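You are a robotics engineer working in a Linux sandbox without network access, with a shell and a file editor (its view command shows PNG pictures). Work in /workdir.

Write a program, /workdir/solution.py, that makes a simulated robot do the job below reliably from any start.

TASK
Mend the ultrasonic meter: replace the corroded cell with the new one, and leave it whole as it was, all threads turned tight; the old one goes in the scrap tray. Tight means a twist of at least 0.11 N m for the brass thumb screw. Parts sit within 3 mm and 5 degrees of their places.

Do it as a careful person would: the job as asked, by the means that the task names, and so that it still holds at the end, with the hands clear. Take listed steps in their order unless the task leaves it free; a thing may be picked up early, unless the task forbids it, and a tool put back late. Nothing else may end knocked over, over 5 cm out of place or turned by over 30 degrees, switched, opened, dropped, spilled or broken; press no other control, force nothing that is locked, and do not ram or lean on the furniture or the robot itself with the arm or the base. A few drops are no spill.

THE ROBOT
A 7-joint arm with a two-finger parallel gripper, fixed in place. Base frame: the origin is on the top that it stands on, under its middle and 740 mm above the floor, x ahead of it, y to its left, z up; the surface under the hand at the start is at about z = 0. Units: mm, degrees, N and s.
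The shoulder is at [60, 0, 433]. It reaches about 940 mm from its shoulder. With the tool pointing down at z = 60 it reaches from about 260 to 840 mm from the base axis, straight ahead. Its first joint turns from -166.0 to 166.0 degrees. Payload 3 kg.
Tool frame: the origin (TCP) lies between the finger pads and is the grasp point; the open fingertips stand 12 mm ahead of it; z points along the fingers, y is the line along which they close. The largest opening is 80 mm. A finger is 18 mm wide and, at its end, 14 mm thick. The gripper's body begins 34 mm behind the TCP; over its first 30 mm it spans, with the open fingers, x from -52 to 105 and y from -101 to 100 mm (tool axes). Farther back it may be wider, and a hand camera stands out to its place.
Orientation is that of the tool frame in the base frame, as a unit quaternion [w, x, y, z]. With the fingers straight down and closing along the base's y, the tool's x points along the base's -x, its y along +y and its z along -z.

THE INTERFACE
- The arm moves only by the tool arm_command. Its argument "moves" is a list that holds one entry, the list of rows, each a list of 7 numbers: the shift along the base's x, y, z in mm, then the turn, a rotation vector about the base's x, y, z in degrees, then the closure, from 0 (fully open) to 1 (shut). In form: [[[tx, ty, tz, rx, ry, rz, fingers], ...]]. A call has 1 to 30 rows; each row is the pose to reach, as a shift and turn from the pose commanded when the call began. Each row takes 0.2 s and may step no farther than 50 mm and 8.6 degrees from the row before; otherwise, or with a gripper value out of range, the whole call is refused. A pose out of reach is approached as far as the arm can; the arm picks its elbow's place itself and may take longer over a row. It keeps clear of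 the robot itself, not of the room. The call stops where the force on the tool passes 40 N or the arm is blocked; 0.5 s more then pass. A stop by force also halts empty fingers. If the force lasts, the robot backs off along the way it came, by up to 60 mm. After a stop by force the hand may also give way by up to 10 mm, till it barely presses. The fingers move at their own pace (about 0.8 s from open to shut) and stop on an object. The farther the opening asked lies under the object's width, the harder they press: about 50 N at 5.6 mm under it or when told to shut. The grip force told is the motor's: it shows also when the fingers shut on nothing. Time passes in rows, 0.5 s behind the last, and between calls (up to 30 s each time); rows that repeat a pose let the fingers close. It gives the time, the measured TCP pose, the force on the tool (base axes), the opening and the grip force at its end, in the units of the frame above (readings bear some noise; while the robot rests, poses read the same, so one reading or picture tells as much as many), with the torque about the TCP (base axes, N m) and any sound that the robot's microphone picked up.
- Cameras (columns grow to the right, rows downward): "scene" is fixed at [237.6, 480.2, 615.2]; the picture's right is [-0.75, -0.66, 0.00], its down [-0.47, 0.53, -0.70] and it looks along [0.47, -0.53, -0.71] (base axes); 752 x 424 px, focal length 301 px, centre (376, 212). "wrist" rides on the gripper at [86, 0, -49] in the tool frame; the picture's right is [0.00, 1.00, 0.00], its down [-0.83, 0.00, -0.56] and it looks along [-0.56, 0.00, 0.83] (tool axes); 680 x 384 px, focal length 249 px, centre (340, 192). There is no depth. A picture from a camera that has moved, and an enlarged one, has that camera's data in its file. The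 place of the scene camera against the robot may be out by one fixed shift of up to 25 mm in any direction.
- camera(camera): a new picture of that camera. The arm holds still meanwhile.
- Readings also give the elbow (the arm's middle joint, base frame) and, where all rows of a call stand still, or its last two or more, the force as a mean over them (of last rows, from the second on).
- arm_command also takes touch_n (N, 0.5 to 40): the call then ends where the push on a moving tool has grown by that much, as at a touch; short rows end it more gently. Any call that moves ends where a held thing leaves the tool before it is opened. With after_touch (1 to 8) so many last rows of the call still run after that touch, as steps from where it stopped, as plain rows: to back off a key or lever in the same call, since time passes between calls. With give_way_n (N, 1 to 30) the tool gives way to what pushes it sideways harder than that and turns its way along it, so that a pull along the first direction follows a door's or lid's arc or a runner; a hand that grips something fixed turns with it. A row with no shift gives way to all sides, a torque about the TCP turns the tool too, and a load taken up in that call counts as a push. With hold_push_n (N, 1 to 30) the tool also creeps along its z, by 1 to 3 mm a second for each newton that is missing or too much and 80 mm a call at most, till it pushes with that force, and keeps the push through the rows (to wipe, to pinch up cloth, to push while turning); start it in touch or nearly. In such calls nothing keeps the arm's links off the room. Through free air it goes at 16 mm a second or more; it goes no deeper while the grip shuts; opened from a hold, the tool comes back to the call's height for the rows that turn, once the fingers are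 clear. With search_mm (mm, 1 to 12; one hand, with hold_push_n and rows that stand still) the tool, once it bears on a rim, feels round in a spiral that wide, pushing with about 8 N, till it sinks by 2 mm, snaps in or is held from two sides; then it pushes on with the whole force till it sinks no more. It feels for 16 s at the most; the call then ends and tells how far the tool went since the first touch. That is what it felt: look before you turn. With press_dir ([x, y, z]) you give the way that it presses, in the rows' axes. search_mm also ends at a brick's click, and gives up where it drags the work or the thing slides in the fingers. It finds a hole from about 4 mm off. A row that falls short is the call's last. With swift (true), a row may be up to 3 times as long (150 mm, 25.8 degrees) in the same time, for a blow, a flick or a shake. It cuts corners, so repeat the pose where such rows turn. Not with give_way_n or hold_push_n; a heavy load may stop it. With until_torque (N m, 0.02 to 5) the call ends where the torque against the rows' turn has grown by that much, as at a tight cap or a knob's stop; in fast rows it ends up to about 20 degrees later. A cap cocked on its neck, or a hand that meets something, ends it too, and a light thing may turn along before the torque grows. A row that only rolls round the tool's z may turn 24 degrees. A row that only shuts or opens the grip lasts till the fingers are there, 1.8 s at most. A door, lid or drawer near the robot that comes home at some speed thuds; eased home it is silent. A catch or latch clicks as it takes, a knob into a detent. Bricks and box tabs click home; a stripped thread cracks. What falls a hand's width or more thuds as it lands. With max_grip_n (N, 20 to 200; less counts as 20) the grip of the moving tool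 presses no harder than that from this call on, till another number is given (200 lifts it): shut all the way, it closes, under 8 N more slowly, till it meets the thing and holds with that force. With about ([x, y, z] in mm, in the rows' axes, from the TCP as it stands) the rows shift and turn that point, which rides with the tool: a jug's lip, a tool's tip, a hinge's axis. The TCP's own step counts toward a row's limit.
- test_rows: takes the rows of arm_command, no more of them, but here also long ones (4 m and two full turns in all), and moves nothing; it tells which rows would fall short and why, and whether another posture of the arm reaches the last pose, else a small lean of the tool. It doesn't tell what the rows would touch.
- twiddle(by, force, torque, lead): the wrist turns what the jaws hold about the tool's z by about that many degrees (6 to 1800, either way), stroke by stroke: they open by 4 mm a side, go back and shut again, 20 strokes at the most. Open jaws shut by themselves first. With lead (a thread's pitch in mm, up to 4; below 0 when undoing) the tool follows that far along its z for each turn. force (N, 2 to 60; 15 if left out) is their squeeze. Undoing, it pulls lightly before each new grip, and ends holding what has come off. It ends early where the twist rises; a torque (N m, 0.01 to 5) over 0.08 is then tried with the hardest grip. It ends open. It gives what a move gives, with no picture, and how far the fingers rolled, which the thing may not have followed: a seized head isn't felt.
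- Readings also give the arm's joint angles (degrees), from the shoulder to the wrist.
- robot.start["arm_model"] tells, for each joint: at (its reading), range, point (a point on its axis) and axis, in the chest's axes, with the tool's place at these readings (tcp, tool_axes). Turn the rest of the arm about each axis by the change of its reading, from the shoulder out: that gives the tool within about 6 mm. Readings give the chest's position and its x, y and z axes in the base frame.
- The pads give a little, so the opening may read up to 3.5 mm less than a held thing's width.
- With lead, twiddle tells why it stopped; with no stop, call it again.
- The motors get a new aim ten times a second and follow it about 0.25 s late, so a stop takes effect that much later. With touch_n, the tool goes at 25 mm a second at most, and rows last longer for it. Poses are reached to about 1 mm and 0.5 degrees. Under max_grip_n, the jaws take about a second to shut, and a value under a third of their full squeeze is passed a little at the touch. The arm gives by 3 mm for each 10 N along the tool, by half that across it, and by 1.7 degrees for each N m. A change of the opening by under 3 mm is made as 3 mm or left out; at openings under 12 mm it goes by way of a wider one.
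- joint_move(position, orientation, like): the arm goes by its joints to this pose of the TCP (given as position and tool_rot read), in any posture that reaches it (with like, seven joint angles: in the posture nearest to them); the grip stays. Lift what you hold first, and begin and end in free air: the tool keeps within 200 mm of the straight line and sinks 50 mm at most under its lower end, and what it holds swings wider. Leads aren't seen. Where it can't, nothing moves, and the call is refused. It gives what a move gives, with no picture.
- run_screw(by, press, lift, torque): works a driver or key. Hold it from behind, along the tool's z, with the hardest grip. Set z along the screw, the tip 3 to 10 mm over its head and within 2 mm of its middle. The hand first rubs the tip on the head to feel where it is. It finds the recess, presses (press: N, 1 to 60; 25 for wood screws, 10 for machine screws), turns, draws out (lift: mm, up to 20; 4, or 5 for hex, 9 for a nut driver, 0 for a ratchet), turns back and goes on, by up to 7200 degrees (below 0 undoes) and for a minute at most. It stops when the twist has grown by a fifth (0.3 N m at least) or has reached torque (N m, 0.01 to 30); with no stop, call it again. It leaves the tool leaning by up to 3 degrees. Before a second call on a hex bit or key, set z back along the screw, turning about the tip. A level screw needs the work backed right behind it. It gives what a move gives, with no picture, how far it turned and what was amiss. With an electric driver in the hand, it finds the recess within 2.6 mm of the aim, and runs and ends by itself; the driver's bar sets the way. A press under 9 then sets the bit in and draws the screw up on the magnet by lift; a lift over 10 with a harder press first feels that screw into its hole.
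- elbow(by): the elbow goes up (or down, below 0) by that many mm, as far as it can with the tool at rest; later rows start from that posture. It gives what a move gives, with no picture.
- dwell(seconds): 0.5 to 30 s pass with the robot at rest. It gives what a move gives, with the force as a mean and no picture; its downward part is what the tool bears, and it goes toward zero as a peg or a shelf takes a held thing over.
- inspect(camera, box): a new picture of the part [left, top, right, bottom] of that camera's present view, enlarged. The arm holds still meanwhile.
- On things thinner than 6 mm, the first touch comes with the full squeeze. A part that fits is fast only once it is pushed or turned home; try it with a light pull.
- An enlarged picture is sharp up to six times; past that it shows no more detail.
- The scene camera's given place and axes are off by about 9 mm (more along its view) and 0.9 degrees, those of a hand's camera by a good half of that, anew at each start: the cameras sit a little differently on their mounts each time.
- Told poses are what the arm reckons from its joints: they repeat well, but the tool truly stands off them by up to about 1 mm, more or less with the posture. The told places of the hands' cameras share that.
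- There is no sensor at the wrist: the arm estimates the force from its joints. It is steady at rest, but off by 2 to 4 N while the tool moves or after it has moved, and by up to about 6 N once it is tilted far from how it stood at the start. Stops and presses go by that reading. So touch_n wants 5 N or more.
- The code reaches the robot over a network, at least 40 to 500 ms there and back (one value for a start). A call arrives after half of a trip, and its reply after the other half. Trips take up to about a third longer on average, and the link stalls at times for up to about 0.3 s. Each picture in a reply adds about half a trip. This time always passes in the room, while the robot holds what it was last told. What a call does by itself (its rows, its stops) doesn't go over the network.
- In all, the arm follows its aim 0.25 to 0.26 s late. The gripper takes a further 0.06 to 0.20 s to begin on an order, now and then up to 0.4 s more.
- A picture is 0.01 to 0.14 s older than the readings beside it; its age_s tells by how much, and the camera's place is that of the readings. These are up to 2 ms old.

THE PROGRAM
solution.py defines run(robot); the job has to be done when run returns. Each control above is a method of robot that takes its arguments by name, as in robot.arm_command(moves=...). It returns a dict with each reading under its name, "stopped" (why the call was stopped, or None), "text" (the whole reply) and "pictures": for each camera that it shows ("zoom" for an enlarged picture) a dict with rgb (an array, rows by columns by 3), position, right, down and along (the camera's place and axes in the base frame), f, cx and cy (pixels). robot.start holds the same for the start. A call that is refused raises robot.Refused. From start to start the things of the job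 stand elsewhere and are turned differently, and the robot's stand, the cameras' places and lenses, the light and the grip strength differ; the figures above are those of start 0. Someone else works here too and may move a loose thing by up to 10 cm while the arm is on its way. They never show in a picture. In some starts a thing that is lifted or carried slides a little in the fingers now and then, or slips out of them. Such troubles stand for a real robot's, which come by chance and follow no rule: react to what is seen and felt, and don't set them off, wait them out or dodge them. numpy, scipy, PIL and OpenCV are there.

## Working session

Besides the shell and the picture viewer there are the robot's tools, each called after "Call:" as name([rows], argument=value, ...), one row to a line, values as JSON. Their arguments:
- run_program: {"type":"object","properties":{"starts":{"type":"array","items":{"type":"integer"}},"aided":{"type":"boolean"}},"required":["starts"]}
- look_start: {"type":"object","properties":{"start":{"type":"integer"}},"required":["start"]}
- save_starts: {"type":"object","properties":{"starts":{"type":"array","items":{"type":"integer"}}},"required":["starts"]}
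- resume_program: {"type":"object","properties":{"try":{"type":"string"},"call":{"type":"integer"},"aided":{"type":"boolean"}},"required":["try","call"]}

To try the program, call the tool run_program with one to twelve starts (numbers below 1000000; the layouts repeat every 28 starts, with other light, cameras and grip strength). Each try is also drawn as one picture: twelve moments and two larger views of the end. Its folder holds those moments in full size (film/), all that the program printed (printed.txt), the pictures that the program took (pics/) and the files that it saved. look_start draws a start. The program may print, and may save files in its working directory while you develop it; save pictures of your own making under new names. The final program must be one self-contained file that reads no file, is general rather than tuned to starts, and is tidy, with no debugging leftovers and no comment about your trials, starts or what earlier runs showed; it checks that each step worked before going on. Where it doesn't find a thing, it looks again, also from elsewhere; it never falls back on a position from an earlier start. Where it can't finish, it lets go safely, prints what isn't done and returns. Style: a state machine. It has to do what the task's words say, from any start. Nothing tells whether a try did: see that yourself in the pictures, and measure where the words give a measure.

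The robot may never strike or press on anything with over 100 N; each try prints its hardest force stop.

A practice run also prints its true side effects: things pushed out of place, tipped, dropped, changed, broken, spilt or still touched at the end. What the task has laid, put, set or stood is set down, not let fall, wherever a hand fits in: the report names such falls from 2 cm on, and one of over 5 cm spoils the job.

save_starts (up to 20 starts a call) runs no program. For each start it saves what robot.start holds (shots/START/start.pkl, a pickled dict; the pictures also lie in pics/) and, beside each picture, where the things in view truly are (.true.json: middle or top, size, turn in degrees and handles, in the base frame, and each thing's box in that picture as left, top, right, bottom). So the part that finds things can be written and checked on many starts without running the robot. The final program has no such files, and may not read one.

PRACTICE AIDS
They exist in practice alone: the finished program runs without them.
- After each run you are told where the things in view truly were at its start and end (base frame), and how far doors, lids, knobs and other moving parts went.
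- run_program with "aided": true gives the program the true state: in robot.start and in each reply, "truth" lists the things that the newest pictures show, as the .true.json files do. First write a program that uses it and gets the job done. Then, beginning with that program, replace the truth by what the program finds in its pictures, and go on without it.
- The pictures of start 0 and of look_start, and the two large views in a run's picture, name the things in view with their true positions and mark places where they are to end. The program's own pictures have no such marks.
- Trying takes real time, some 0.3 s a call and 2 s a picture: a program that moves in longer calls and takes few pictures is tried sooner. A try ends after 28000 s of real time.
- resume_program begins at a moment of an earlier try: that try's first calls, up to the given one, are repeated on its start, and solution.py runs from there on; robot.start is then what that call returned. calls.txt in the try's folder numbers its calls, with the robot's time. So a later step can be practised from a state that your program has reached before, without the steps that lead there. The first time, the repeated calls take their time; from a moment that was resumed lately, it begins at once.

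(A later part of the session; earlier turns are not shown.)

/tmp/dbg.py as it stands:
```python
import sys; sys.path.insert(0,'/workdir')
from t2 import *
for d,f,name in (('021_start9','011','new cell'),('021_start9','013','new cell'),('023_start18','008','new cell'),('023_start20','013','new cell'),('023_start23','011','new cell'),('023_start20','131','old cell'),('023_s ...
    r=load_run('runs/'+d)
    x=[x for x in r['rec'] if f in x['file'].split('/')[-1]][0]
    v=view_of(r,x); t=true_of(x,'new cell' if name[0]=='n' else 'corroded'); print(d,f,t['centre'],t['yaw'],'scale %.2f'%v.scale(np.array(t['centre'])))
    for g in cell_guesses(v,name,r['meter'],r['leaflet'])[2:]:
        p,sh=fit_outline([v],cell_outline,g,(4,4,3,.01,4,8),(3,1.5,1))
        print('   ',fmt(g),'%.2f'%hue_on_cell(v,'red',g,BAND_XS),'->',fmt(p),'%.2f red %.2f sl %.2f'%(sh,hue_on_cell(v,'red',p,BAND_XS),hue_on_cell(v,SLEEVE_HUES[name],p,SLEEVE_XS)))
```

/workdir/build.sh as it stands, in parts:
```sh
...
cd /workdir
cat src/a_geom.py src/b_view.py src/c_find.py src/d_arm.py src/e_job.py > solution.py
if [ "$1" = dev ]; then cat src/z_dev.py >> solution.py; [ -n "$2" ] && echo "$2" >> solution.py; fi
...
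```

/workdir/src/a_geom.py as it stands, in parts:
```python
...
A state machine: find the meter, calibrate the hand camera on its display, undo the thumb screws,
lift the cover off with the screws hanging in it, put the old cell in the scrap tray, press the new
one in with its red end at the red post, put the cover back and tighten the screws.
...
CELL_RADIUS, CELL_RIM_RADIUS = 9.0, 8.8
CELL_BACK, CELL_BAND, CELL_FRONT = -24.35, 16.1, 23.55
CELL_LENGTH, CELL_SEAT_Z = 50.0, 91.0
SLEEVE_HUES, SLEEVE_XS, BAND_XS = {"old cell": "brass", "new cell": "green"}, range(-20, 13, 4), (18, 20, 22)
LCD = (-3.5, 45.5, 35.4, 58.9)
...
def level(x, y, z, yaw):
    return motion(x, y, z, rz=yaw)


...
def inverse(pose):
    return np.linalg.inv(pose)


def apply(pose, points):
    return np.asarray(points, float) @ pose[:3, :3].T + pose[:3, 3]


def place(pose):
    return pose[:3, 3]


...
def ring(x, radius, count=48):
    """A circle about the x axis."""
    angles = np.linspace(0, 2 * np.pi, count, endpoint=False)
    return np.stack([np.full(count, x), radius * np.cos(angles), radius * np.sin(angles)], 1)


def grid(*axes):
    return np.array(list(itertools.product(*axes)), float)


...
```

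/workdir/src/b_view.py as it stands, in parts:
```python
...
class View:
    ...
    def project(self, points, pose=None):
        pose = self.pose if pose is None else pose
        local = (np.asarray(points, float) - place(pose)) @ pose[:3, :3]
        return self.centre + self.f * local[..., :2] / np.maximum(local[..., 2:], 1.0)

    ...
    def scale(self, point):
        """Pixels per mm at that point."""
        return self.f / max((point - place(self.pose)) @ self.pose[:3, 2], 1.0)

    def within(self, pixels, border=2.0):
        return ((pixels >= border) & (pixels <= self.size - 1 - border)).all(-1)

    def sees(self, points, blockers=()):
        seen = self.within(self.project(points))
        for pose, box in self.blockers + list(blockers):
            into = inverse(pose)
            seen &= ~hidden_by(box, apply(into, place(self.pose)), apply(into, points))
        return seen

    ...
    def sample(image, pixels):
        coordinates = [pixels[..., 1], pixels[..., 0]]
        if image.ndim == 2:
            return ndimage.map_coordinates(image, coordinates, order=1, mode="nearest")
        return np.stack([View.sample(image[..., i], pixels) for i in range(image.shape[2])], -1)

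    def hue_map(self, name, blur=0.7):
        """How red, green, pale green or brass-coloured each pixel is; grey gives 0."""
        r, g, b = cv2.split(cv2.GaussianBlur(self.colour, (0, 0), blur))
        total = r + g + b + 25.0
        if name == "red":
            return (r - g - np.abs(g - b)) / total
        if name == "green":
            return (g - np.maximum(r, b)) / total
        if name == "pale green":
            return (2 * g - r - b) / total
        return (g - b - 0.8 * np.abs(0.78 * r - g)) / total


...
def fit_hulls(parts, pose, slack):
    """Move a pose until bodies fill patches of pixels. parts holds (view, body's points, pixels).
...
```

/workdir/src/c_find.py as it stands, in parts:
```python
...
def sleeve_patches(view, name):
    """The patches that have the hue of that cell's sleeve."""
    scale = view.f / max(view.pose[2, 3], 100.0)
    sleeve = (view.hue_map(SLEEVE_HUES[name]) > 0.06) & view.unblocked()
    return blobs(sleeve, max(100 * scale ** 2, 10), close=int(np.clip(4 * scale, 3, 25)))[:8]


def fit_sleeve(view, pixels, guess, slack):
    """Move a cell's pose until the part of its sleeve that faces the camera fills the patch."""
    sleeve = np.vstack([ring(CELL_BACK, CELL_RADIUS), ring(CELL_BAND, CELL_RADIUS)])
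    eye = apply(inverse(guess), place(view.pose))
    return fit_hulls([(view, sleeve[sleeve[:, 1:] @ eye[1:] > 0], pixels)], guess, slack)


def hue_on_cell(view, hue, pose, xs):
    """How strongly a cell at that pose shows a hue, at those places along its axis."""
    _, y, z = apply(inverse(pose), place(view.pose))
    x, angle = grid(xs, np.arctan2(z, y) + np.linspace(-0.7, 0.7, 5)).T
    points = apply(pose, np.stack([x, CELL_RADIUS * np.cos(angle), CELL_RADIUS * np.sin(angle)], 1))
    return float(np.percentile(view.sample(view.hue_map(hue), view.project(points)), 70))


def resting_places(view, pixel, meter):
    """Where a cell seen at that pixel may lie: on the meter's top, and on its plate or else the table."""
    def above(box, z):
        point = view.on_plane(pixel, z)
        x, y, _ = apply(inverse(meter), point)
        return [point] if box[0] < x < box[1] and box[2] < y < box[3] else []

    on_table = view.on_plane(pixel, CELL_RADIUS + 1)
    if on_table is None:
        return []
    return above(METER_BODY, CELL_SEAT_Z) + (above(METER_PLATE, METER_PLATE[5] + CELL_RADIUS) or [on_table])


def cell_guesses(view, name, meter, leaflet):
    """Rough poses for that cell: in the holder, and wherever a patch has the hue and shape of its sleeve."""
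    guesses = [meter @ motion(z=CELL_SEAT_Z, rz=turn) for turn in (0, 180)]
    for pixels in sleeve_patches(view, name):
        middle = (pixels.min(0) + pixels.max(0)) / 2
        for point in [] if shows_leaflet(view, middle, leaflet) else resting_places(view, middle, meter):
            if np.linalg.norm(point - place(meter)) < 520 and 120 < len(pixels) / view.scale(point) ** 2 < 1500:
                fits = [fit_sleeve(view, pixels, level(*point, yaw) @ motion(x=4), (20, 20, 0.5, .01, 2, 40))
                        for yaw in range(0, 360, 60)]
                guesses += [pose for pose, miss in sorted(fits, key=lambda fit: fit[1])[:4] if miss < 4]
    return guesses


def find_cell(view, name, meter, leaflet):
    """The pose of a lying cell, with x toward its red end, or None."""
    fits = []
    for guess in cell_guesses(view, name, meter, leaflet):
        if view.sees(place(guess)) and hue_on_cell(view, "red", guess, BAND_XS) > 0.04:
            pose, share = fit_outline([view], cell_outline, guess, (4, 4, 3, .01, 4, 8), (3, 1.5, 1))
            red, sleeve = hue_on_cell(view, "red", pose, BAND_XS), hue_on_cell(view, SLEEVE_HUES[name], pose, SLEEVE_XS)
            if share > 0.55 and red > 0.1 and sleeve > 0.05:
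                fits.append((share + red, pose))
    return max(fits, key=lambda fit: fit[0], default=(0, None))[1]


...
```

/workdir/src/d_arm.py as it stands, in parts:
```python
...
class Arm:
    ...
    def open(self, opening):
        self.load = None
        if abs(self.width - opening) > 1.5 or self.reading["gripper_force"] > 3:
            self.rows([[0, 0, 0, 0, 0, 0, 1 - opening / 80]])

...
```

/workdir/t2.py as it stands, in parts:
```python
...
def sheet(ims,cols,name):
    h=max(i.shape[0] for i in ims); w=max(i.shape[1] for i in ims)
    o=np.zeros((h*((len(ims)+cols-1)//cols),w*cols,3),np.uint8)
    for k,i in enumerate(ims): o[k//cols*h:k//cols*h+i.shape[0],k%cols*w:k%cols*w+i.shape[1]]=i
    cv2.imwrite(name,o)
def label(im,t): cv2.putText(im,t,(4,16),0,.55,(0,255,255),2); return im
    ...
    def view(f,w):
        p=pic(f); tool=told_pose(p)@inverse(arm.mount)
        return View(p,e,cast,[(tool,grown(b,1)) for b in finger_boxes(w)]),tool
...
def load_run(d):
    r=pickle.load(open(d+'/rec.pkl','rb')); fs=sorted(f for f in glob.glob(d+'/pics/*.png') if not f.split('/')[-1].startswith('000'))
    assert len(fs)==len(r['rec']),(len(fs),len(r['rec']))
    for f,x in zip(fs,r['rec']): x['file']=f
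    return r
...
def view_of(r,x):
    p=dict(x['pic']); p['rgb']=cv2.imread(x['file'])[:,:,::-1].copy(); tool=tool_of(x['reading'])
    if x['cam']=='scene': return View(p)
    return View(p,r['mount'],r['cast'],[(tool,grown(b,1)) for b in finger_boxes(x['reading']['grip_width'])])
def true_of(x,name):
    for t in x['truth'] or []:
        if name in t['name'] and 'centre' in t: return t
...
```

```bash
cd /workdir && python3 - <<'E'
s=open('src/c_find.py').read()
s=s.replace('''    sleeve = np.vstack([ring(CELL_BACK, CELL_RADIUS), ring(CELL_BAND, CELL_RADIUS)])
    eye = apply(inverse(guess), place(view.pose))
    return fit_hulls([(view, sleeve[sleeve[:, 1:] @ eye[1:] > 0], pixels)], guess, slack)
''','''    eye, band = apply(inverse(guess), place(view.pose)), ring(CELL_BAND, CELL_RADIUS)
    sleeve = np.vstack([ring(CELL_BACK, CELL_RADIUS), band[band[:, 1:] @ eye[1:] > 0]])
    return fit_hulls([(view, sleeve, pixels)], guess, slack)
''')
s=s.replace("(20, 20, 0.5, .01, 2, 40)","(20, 20, 0.3, .01, 0.3, 40)")
s=s.replace('''        if view.sees(place(guess)) and hue_on_cell(view, "red", guess, BAND_XS) > 0.04:
''','''        if view.sees(place(guess)):
''')
open('src/c_find.py','w').write(s)
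E
python3 /tmp/dbg.py; python3 t9.py 021,023 2>&1 | grep -v "'miss', 'miss'" | tail -50
```

```text
021_start9 011 [310.0, 410.0, 9.0] -10.0 scale 0.58
    (306.7 407.9 9.9 y-16.7 p0.2 r-0.1) 0.17 -> (307.2 410.4 7.6 y-9.8 p-0.9 r-0.0) 0.72 red 0.31 sl 0.11
    (305.3 410.2 9.8 y-12.4 p0.2 r0.2) 0.14 -> (306.9 410.7 7.0 y-9.8 p-1.1 r0.2) 0.72 red 0.31 sl 0.11
    (305.4 409.9 9.8 y-12.5 p0.4 r0.0) 0.15 -> (306.9 410.6 6.8 y-9.6 p-1.0 r0.1) 0.72 red 0.31 sl 0.11
    (296.5 412.0 9.8 y168.0 p-0.2 r-0.0) -0.01 -> (300.4 410.8 9.0 y169.6 p1.2 r-0.0) 0.48 red -0.01 sl 0.11
021_start9 013 [310.0, 410.0, 9.0] -10.0 scale 0.58
    (306.5 407.8 9.9 y-13.4 p0.3 r-0.1) 0.19 -> (307.4 409.0 7.5 y-11.5 p1.0 r-0.1) 0.77 red 0.28 sl 0.13
    (305.2 409.1 9.9 y-11.2 p0.4 r0.0) 0.13 -> (307.2 409.1 7.2 y-11.6 p1.0 r0.0) 0.75 red 0.28 sl 0.13
    (295.6 410.8 9.8 y168.7 p-0.3 r-0.0) -0.01 -> (299.2 410.9 4.7 y166.9 p-18.2 r-0.3) 0.52 red -0.24 sl 0.11
    (295.3 410.6 9.8 y169.5 p-0.2 r0.1) -0.01 -> (299.1 410.9 4.6 y166.9 p-18.2 r-0.3) 0.52 red -0.24 sl 0.11
023_start18 008 [340.0, 328.0, 9.0] -165.0 scale 0.58
    (341.4 329.2 9.9 y-169.4 p0.0 r-0.0) 0.18 -> (342.5 325.0 7.9 y-169.0 p-2.6 r0.0) 0.54 red 0.29 sl 0.11
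    (343.0 327.8 9.9 y-165.5 p0.2 r0.1) 0.16 -> (342.3 326.2 7.0 y-166.1 p-1.0 r0.1) 0.49 red 0.31 sl 0.11
    (343.0 328.3 9.9 y-166.6 p0.2 r-0.0) 0.16 -> (342.2 326.2 7.0 y-166.2 p-1.0 r-0.0) 0.49 red 0.31 sl 0.11
    (352.0 330.2 9.9 y14.0 p-0.1 r-0.0) -0.01 -> (355.9 328.2 11.7 y13.5 p2.7 r-0.0) 0.41 red -0.01 sl 0.09
023_start20 013 [408.0, 41.0, 9.0] -4.0 scale 0.52
    (405.9 43.2 9.9 y3.8 p0.2 r0.1) 0.10 -> (407.0 41.0 8.8 y-5.0 p0.4 r0.1) 0.95 red 0.29 sl 0.14
    (404.3 41.4 9.9 y0.7 p0.2 r-0.1) 0.09 -> (406.7 40.7 8.3 y-5.1 p0.3 r-0.1) 0.93 red 0.29 sl 0.14
    (404.0 41.5 9.9 y1.3 p0.3 r-0.0) 0.05 -> (406.7 40.7 8.3 y-5.1 p0.3 r0.0) 0.93 red 0.29 sl 0.14
    (394.2 42.7 9.8 y175.9 p-0.1 r-0.1) -0.01 -> (392.6 42.7 8.8 y177.4 p-6.6 r0.0) 0.75 red -0.01 sl 0.14
023_start23 011 [290.0, 459.0, 9.0] -85.0 scale 0.57
    (290.2 462.1 9.9 y-78.7 p0.3 r0.0) 0.09 -> (288.2 460.7 7.8 y-85.1 p-0.1 r0.1) 0.97 red 0.31 sl 0.17
    (289.1 462.6 9.9 y-82.2 p0.3 r-0.1) 0.16 -> (288.0 460.9 7.5 y-85.2 p-0.2 r-0.1) 0.97 red 0.31 sl 0.17
    (287.5 472.6 9.9 y100.8 p-0.2 r-0.0) -0.01 -> (286.0 472.9 5.7 y106.8 p-22.7 r1.1) 0.79 red -0.04 sl 0.17
    (287.9 472.6 9.8 y98.4 p-0.2 r0.1) -0.01 -> (286.0 472.8 5.7 y106.5 p-22.2 r1.6) 0.80 red -0.04 sl 0.17
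023_start20 131 [769.0, 121.0, 13.0] -180.0 scale 1.93
    (772.6 121.2 9.7 y-178.8 p0.2 r0.1) 0.38 -> (768.9 121.2 12.6 y-179.8 p-0.7 r0.1) 0.87 red 0.43 sl 0.08
    (772.8 122.5 9.7 y-179.9 p0.2 r-0.1) 0.35 -> (768.9 121.2 12.6 y-179.9 p-0.7 r-0.1) 0.87 red 0.43 sl 0.08
    (773.9 122.0 9.6 y-178.9 p0.3 r-0.0) 0.32 -> (775.2 121.2 7.7 y-179.1 p10.6 r0.0) 0.62 red 0.01 sl 0.08
    (783.8 121.8 9.6 y0.1 p-0.1 r-0.1) 0.18 -> (786.1 121.0 3.9 y-0.8 p-19.1 r-0.2) 0.61 red 0.18 sl 0.08
023_start23 132 [555.0, 440.0, 13.0] -69.0 scale 1.86
    (555.0 445.1 9.7 y-66.4 p0.1 r0.1) 0.34 -> (554.5 441.4 12.8 y-69.6 p-0.3 r0.1) 0.89 red 0.39 sl 0.09
    (552.8 445.8 9.6 y-68.4 p0.2 r-0.1) 0.31 -> (554.5 441.4 12.8 y-69.6 p-0.3 r-0.1) 0.89 red 0.39 sl 0.09
    (553.9 446.2 9.6 y-68.5 p0.3 r0.0) 0.31 -> (552.9 446.0 10.2 y-69.8 p10.8 r0.2) 0.69 red 0.01 sl 0.09
    (550.0 456.3 9.6 y111.4 p-0.1 r-0.1) 0.19 -> (548.5 461.2 5.1 y104.3 p0.5 r-0.1) 0.57 red 0.20 sl 0.09
023_start18 132 [331.0, 669.0, 13.0] -150.0 scale 1.83
    (332.7 672.1 9.7 y-152.3 p0.1 r-0.1) 0.38 -> (330.9 668.9 12.7 y-149.9 p-0.2 r-0.1) 0.95 red 0.39 sl 0.08
    (334.6 671.5 9.6 y-149.9 p0.3 r0.1) 0.35 -> (335.4 671.4 9.2 y-150.1 p10.9 r0.1) 0.69 red 0.01 sl 0.08
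    (333.5 671.9 9.7 y-149.4 p0.3 r-0.1) 0.38 -> (330.9 668.9 12.6 y-150.0 p-0.1 r-0.1) 0.93 red 0.39 sl 0.08
    (343.1 677.5 9.6 y30.4 p-0.1 r0.1) 0.13 -> (346.5 677.9 8.3 y30.2 p-8.0 r0.1) 0.49 red 0.15 sl 0.08
runs/021_start2/pics/133_wrist.png fetch_cell new cell ['ok', 'off[ 4.  4. -8.] 3'] 1.1s
runs/021_start6/pics/011_wrist.png survey new cell ['off[-2.  1. -3.] -0', 'off[-3.  1. -5.] 2'] 0.2s
runs/021_start6/pics/013_wrist.png survey new cell ['ok', 'off[-5. -4. -7.] -7'] 0.3s
runs/021_start8/pics/008_wrist.png survey new cell ['off[ 3. -0.  5.] 0', 'off[ 3. -0.  3.] -0'] 0.2s
runs/021_start8/pics/011_wrist.png survey new cell ['ok', 'off[ 2. -1.  3.] -0'] 0.2s
runs/021_start8/pics/132_wrist.png fetch_cell new cell ['ok', 'off[ 4. -0. -8.] 1'] 0.5s
runs/021_start9/pics/132_wrist.png fetch_cell new cell ['ok', 'off[ 0.  1. -4.] -1'] 0.4s
runs/023_start17/pics/125_wrist.png bin_old_cell new cell ['ok', 'off[ 1. -2.  3.] -0'] 0.6s
runs/023_start17/pics/133_wrist.png fetch_cell new cell ['ok', 'off[-2.  2. -4.] -2'] 0.4s
runs/023_start18/pics/008_wrist.png survey new cell ['ok', 'miss'] 0.2s
runs/023_start18/pics/137_zoom.png fetch_cell new cell ['off[-0. -4. -0.] -2', 'off[ 0. -5. -0.] 0'] 0.1s
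runs/023_start18/pics/140_wrist.png fetch_cell old cell ['off[ 4.  7. -4.] 9', 'miss'] 0.1s
runs/023_start23/pics/188_zoom.png fetch_cell new cell ['off[-0. -7.  0.] 1', 'off[ 0. -7.  1.] 0'] 0.2s
runs/023_start7/pics/014_wrist.png survey new cell ['ok', 'miss'] 0.2s
runs/023_start7/pics/164_wrist.png fetch_cell new cell ['ok', 'off[-1. -3. -4.] -3'] 0.1s
('new cell', 'bin_old_cell', 'mis', 'mis') 12
('new cell', 'bin_old_cell', 'off', 'ok') 1
('new cell', 'bin_old_cell', 'ok', 'off') 1
('new cell', 'check_cell', 'mis', 'ok') 13
('new cell', 'check_tray', 'mis', 'mis') 5
('new cell', 'check_tray', 'ok', 'ok') 1
('new cell', 'fetch_cell', 'off', 'off') 2
('new cell', 'fetch_cell', 'off', 'ok') 4
('new cell', 'fetch_cell', 'ok', 'off') 5
('new cell', 'fetch_cell', 'ok', 'ok') 47
('new cell', 'survey', 'mis', 'mis') 12
('new cell', 'survey', 'off', 'off') 2
('new cell', 'survey', 'off', 'ok') 8
('new cell', 'survey', 'ok', 'mis') 2
('new cell', 'survey', 'ok', 'off') 2
('new cell', 'survey', 'ok', 'ok') 16
('old cell', 'check_cell', 'mis', 'mis') 5
('old cell', 'check_cell', 'non', 'non') 8
('old cell', 'check_tray', 'mis', 'mis') 2
('old cell', 'check_tray', 'mis', 'ok') 4
('old cell', 'fetch_cell', 'mis', 'mis') 21
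('old cell', 'fetch_cell', 'non', 'non') 36
('old cell', 'fetch_cell', 'off', 'mis') 1
('old cell', 'survey', 'non', 'non') 42
```

```bash
cd /workdir && sed -i 's/guess, (4, 4, 3, .01, 4, 8), (3, 1.5, 1))/guess, (4, 4, 1, .01, 2, 8), (3, 1.5, 1))/; s/on_table = view.on_plane(pixel, CELL_RADIUS + 1)/on_table = view.on_plane(pixel, CELL_RADIUS + 2)/' src/c_find.py && cat > /tmp/dbg2.py <<'E'
import sys; sys.path.insert(0,'/workdir')
from t2 import *
ims=[]
for d in sorted(glob.glob('runs/02[13]_*')):
    r=load_run(d)
    for x in r['rec']:
        t=true_of(x,'corroded')
        if t is None or x['state'] not in ('check_tray','fetch_cell'): continue
        v=view_of(r,x); p=np.array(t['centre']); c=find_cell(v,'old cell',r['meter'],r['leaflet'])
        if c is not None: continue
        u=v.project(p); s=v.scale(p)
        if not v.within(u,5): continue
        near=[len(b)/s**2 for b in sleeve_patches(v,'old cell') if np.linalg.norm(b.mean(0)-u)<30*s]
        print(x['file'],x['state'],'scale %.2f'%s,np.round(near))
        M=np.array([[2.5/s,0,100-u[0]*2.5/s],[0,2.5/s,100-u[1]*2.5/s]])
        im=cv2.warpAffine(v.rgb[:,:,::-1],M,(200,200)); h=cv2.warpAffine(v.hue_map('brass'),M,(200,200)); m=np.zeros_like(im); m[h>.03]=(255,0,0); m[h>.06]=(0,255,255)
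        ims+=[label(im,x['file'].split('/')[1][4:]+x['file'][-12:-9]),m]
sheet(ims,8,'pics/t.png')
E
python3 /tmp/dbg2.py
```

```text
runs/021_start11/pics/133_wrist.png fetch_cell scale 0.58 []
runs/021_start11/pics/146_wrist.png fetch_cell scale 0.60 [146.]
runs/021_start5/pics/132_wrist.png fetch_cell scale 0.77 []
runs/021_start8/pics/132_wrist.png fetch_cell scale 0.66 []
runs/023_start18/pics/140_wrist.png fetch_cell scale 0.94 [219.]
runs/023_start20/pics/134_wrist.png fetch_cell scale 0.59 []
runs/023_start23/pics/151_wrist.png fetch_cell scale 0.88 []
runs/023_start27/pics/134_wrist.png fetch_cell scale 0.59 []
runs/023_start7/pics/147_zoom.png check_tray scale 2.48 [342.]
```

View /workdir/pics/t.png

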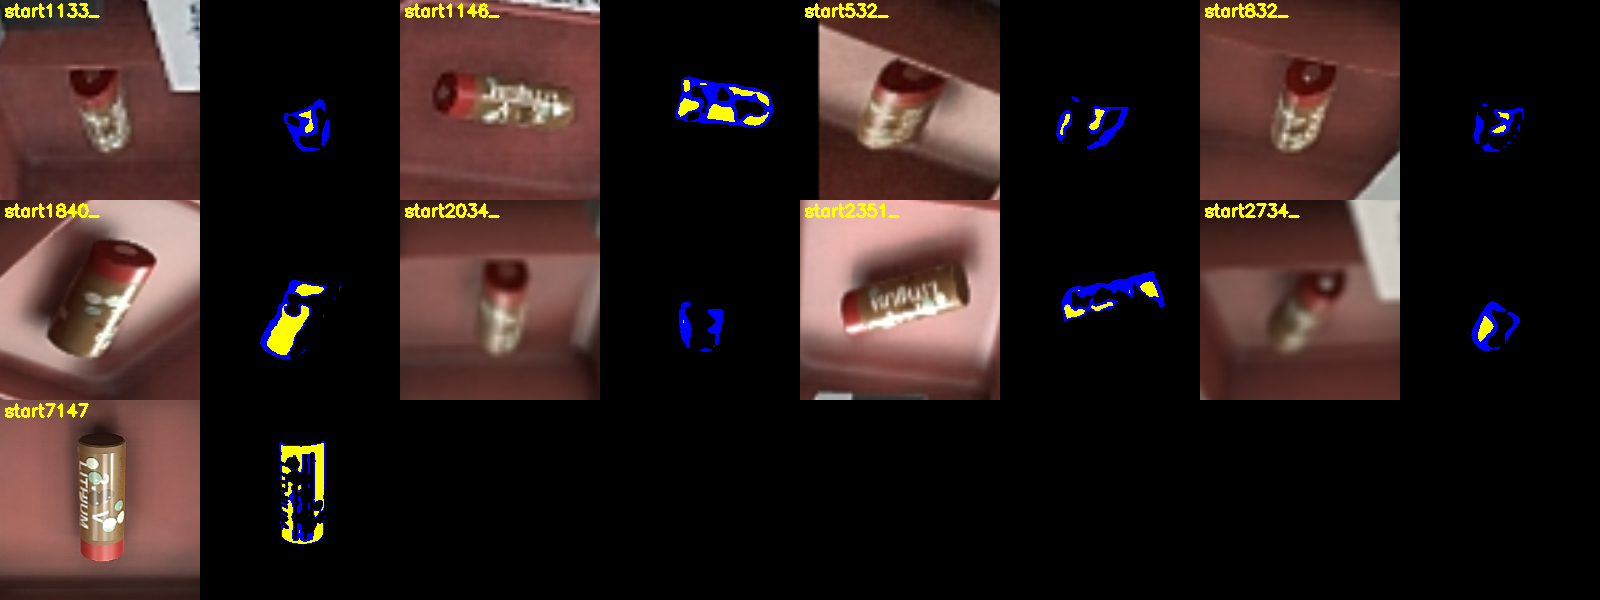

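```bash
cd /workdir && python3 - <<'E'
s=open('src/b_view.py').read()
s=s.replace('''        if name == "pale green":''','''        if name == "brown":
            return 1.8 * (np.minimum(g, 0.94 * r) - b) / total
        if name == "pale green":''').replace("How red, green, pale green or brass-coloured each pixel is; grey gives 0.","How red, green, brown, pale green or brass-coloured each pixel is; grey gives 0 or less.")
s=s.replace('''    def hue_map(self, name, blur=0.7):''','''    @cache
    def hue_map(self, name, blur=0.7):''') if False else s
open('src/b_view.py','w').write(s)
E
sed -i 's/{"old cell": "brass", "new cell": "green"}/{"old cell": "brown", "new cell": "green"}/' src/a_geom.py; sed -i "s/hue_map('brass')/hue_map('brown')/" /tmp/dbg2.py; python3 /tmp/dbg2.py; python3 t9.py 021,023 2>&1 | grep -v "'miss', 'miss'" | tail -50
```

```text
runs/021_start11/pics/133_wrist.png fetch_cell scale 0.58 []
runs/021_start5/pics/132_wrist.png fetch_cell scale 0.77 [3977.]
runs/023_start20/pics/131_zoom.png check_tray scale 1.93 [833.]
runs/023_start20/pics/134_wrist.png fetch_cell scale 0.59 [488.]
runs/021_start11/pics/146_wrist.png fetch_cell old cell ['miss', 'off[ 3.  1. -3.] -7'] 0.5s
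runs/021_start5/pics/011_wrist.png survey old cell ['none', 'FALSE(718.5 209.2 11.0 y177.9 p-0.7 r-0.0)'] 1.2s
runs/021_start5/pics/013_wrist.png survey old cell ['none', 'FALSE(639.8 121.7 10.8 y-179.1 p0.3 r0.1)'] 0.8s
runs/021_start8/pics/132_wrist.png fetch_cell old cell ['miss', 'off[10. -9. -2.] 179'] 0.6s
runs/021_start9/pics/011_wrist.png survey old cell ['none', 'FALSE(771.2 209.6 10.6 y-1.3 p-1.5 r-0.0)'] 0.8s
runs/023_start18/pics/008_wrist.png survey new cell ['ok', 'miss'] 0.3s
runs/023_start18/pics/137_zoom.png fetch_cell new cell ['off[-0. -4. -0.] -2', 'off[ 0. -5.  0.] -0'] 0.3s
runs/023_start23/pics/188_zoom.png fetch_cell new cell ['off[-0. -7.  0.] 1', 'off[ 1. -7.  1.] 0'] 0.1s
runs/023_start27/pics/134_wrist.png fetch_cell old cell ['miss', 'off[13. -1. -3.] 2'] 1.2s
('new cell', 'bin_old_cell', 'mis', 'mis') 12
('new cell', 'bin_old_cell', 'off', 'ok') 1
('new cell', 'bin_old_cell', 'ok', 'ok') 1
('new cell', 'check_cell', 'mis', 'ok') 13
('new cell', 'check_tray', 'mis', 'mis') 5
('new cell', 'check_tray', 'ok', 'ok') 1
('new cell', 'fetch_cell', 'off', 'off') 2
('new cell', 'fetch_cell', 'off', 'ok') 4
('new cell', 'fetch_cell', 'ok', 'ok') 52
('new cell', 'survey', 'mis', 'mis') 12
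('new cell', 'survey', 'off', 'ok') 10
('new cell', 'survey', 'ok', 'mis') 1
('new cell', 'survey', 'ok', 'ok') 19
('old cell', 'check_cell', 'mis', 'mis') 5
('old cell', 'check_cell', 'non', 'non') 8
('old cell', 'check_tray', 'mis', 'mis') 1
('old cell', 'check_tray', 'mis', 'ok') 5
('old cell', 'fetch_cell', 'mis', 'mis') 17
('old cell', 'fetch_cell', 'mis', 'off') 3
('old cell', 'fetch_cell', 'mis', 'ok') 1
('old cell', 'fetch_cell', 'non', 'non') 36
('old cell', 'fetch_cell', 'off', 'ok') 1
('old cell', 'survey', 'non', 'FAL') 3
('old cell', 'survey', 'non', 'non') 39
```

```bash
cd /workdir && sed -i 's|return 1.8 \* (np.minimum(g, 0.94 \* r) - b) / total|return 1.7 * (g - b - np.maximum(0.5 * (r - g), 2 * (g - r))) / total|' src/b_view.py; python3 /tmp/dbg2.py; python3 t9.py 021,023 2>&1 | grep -v "'miss', 'miss'" | grep 'old cell'
```

```text
runs/021_start11/pics/133_wrist.png fetch_cell scale 0.58 []
runs/021_start11/pics/146_wrist.png fetch_cell scale 0.60 []
runs/021_start5/pics/132_wrist.png fetch_cell scale 0.77 []
runs/021_start8/pics/132_wrist.png fetch_cell scale 0.66 []
runs/023_start18/pics/140_wrist.png fetch_cell scale 0.94 [202.]
runs/023_start20/pics/134_wrist.png fetch_cell scale 0.59 []
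runs/023_start23/pics/132_zoom.png check_tray scale 1.86 [299.]
runs/023_start23/pics/151_wrist.png fetch_cell scale 0.88 []
runs/023_start27/pics/134_wrist.png fetch_cell scale 0.59 []
runs/023_start7/pics/147_zoom.png check_tray scale 2.48 [262.]
runs/023_start18/pics/140_wrist.png fetch_cell old cell ['off[ 4.  7. -4.] 9', 'miss'] 0.1s
runs/023_start27/pics/132_zoom.png check_tray old cell ['miss', 'off[ 4. -0. -3.] 0'] 0.3s
('old cell', 'check_cell', 'mis', 'mis') 5
('old cell', 'check_cell', 'non', 'non') 8
('old cell', 'check_tray', 'mis', 'mis') 2
('old cell', 'check_tray', 'mis', 'off') 1
('old cell', 'check_tray', 'mis', 'ok') 3
('old cell', 'fetch_cell', 'mis', 'mis') 21
('old cell', 'fetch_cell', 'non', 'non') 36
('old cell', 'fetch_cell', 'off', 'mis') 1
('old cell', 'survey', 'non', 'non') 42
```

```bash
cd /workdir && cat > /tmp/col.py <<'E'
import sys; sys.path.insert(0,'/workdir')
from t2 import *
S=2000
im=np.full((700,1100,3),255,np.uint8)
def plot(c,col):
    t=c.sum(1)+25; a=(c[:,0]-c[:,1])/t; b=(c[:,1]-c[:,2])/t
    for x,y in zip(a,b): cv2.circle(im,(int(250+x*S),int(520-y*S)),1,col,-1)
rng=np.random.default_rng(0)
for d in sorted(glob.glob('runs/02[13]_*')):
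    r=load_run(d)
    for x in r['rec']:
        t=true_of(x,'corroded')
        if t is None or x['state'] not in ('check_tray','fetch_cell'): continue
        v=view_of(r,x); p=level(*t['centre'],t['yaw'])
        if not v.within(v.project(place(p)),20): continue
        col=cv2.GaussianBlur(v.colour,(0,0),.7)
        _,y,z=apply(inverse(p),place(v.pose)); xx,an=grid(np.linspace(-20,11,12),np.arctan2(z,y)+np.linspace(-.9,.9,9)).T
        plot(v.sample(col,v.project(apply(p,np.stack([xx,9*np.cos(an),9*np.sin(an)],1)))),(0,160,0))
        tr=r['things']['scrap tray']; q=rng.uniform([-60,-40,4],[60,40,4],(200,3)); q=apply(tr,q); q=q[np.linalg.norm(q-place(p),axis=1)>38]
        plot(v.sample(col,v.project(q)),(0,0,255))
        plot(col.reshape(-1,3)[rng.integers(0,col.size//3,150)],(200,120,120))
for k in np.arange(-.1,.45,.05): cv2.line(im,(int(250+k*S),0),(int(250+k*S),700),(200,200,200)); cv2.putText(im,'%.2f'%k,(int(250+k*S),690),0,.4,(0,0,0))
for k in np.arange(-.05,.3,.05): cv2.line(im,(0,int(520-k*S)),(1100,int(520-k*S)),(200,200,200)); cv2.putText(im,'%.2f'%k,(0,int(520-k*S)),0,.4,(0,0,0))
cv2.imwrite('pics/t.png',im)
E
python3 /tmp/col.py
```

```text
Traceback (most recent call last):
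  File "/tmp/col.py", line 19, in <module>
    tr=r['things']['scrap tray']; q=rng.uniform([-60,-40,4],[60,40,4],(200,3)); q=apply(tr,q); q=q[np.linalg.norm(q-place(p),axis=1)>38]
       ~^^^^^^^^^^
KeyError: 'things'
```

View /workdir/pics/t.png

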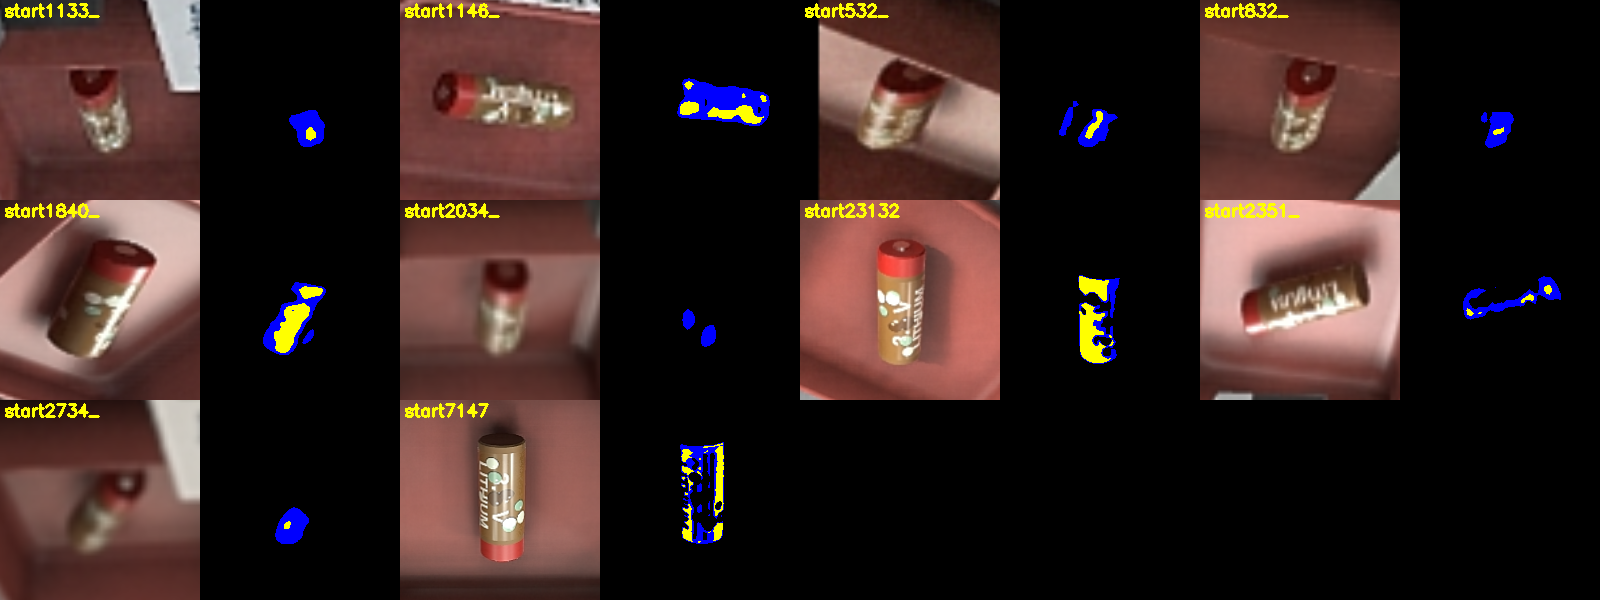

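```bash
cd /workdir && sed -i "s/tr=r\['things'\]\['scrap tray'\];/tr=r['things']['scrap tray'] if 'things' in r else p;/" /tmp/col.py && python3 /tmp/col.py
```

```text
(no output)
```

View /workdir/pics/t.png

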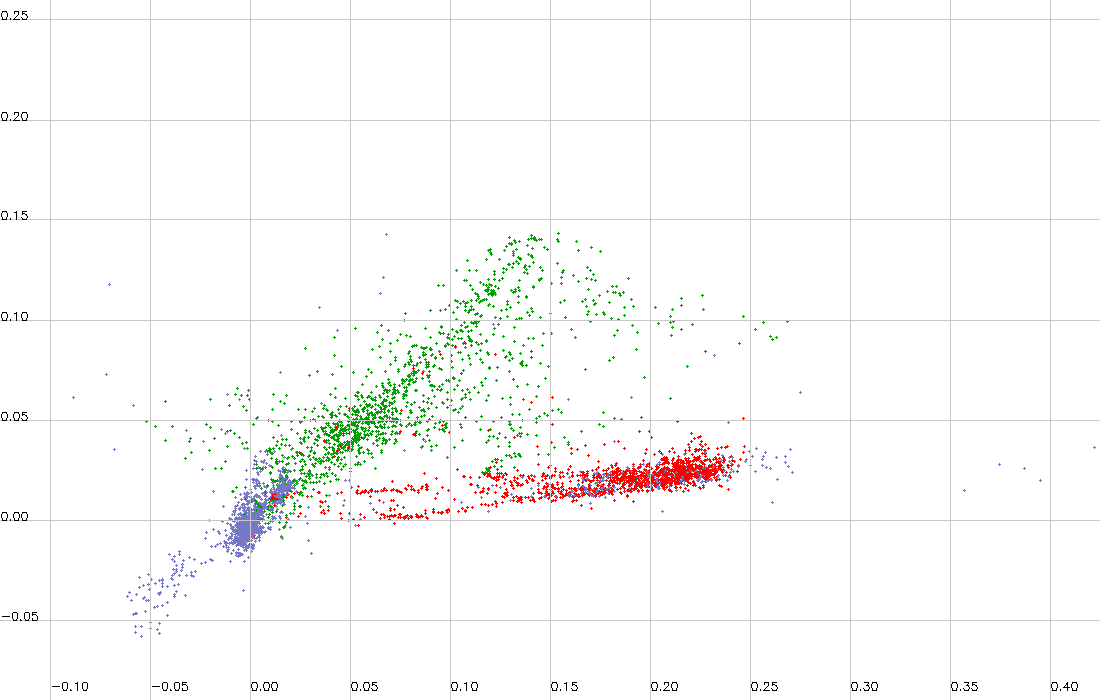

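```bash
cd /workdir && sed -i 's|return 1.7 \* (g - b - np.maximum(0.5 \* (r - g), 2 \* (g - r))) / total|return 2.1 * (g - b - np.maximum(0.14 * (r - g), 2 * (g - r))) / total|' src/b_view.py; python3 /tmp/dbg2.py; python3 t9.py 021,023 2>&1 | grep -v "'miss', 'miss'" | grep 'old cell'
```

```text
runs/021_start11/pics/133_wrist.png fetch_cell scale 0.58 []
runs/021_start5/pics/132_wrist.png fetch_cell scale 0.77 [262.]
runs/021_start8/pics/132_wrist.png fetch_cell scale 0.66 []
runs/023_start20/pics/134_wrist.png fetch_cell scale 0.59 []
runs/023_start27/pics/134_wrist.png fetch_cell scale 0.59 []
runs/021_start11/pics/146_wrist.png fetch_cell old cell ['miss', 'off[ 3.  1. -3.] -7'] 0.7s
runs/023_start18/pics/140_wrist.png fetch_cell old cell ['off[ 4.  7. -4.] 9', 'off[ 1.  3. -3.] -0'] 0.2s
('old cell', 'check_cell', 'mis', 'mis') 5
('old cell', 'check_cell', 'non', 'non') 8
('old cell', 'check_tray', 'mis', 'ok') 6
('old cell', 'fetch_cell', 'mis', 'mis') 19
('old cell', 'fetch_cell', 'mis', 'off') 1
('old cell', 'fetch_cell', 'mis', 'ok') 1
('old cell', 'fetch_cell', 'non', 'non') 36
('old cell', 'fetch_cell', 'off', 'off') 1
('old cell', 'survey', 'non', 'non') 42
```

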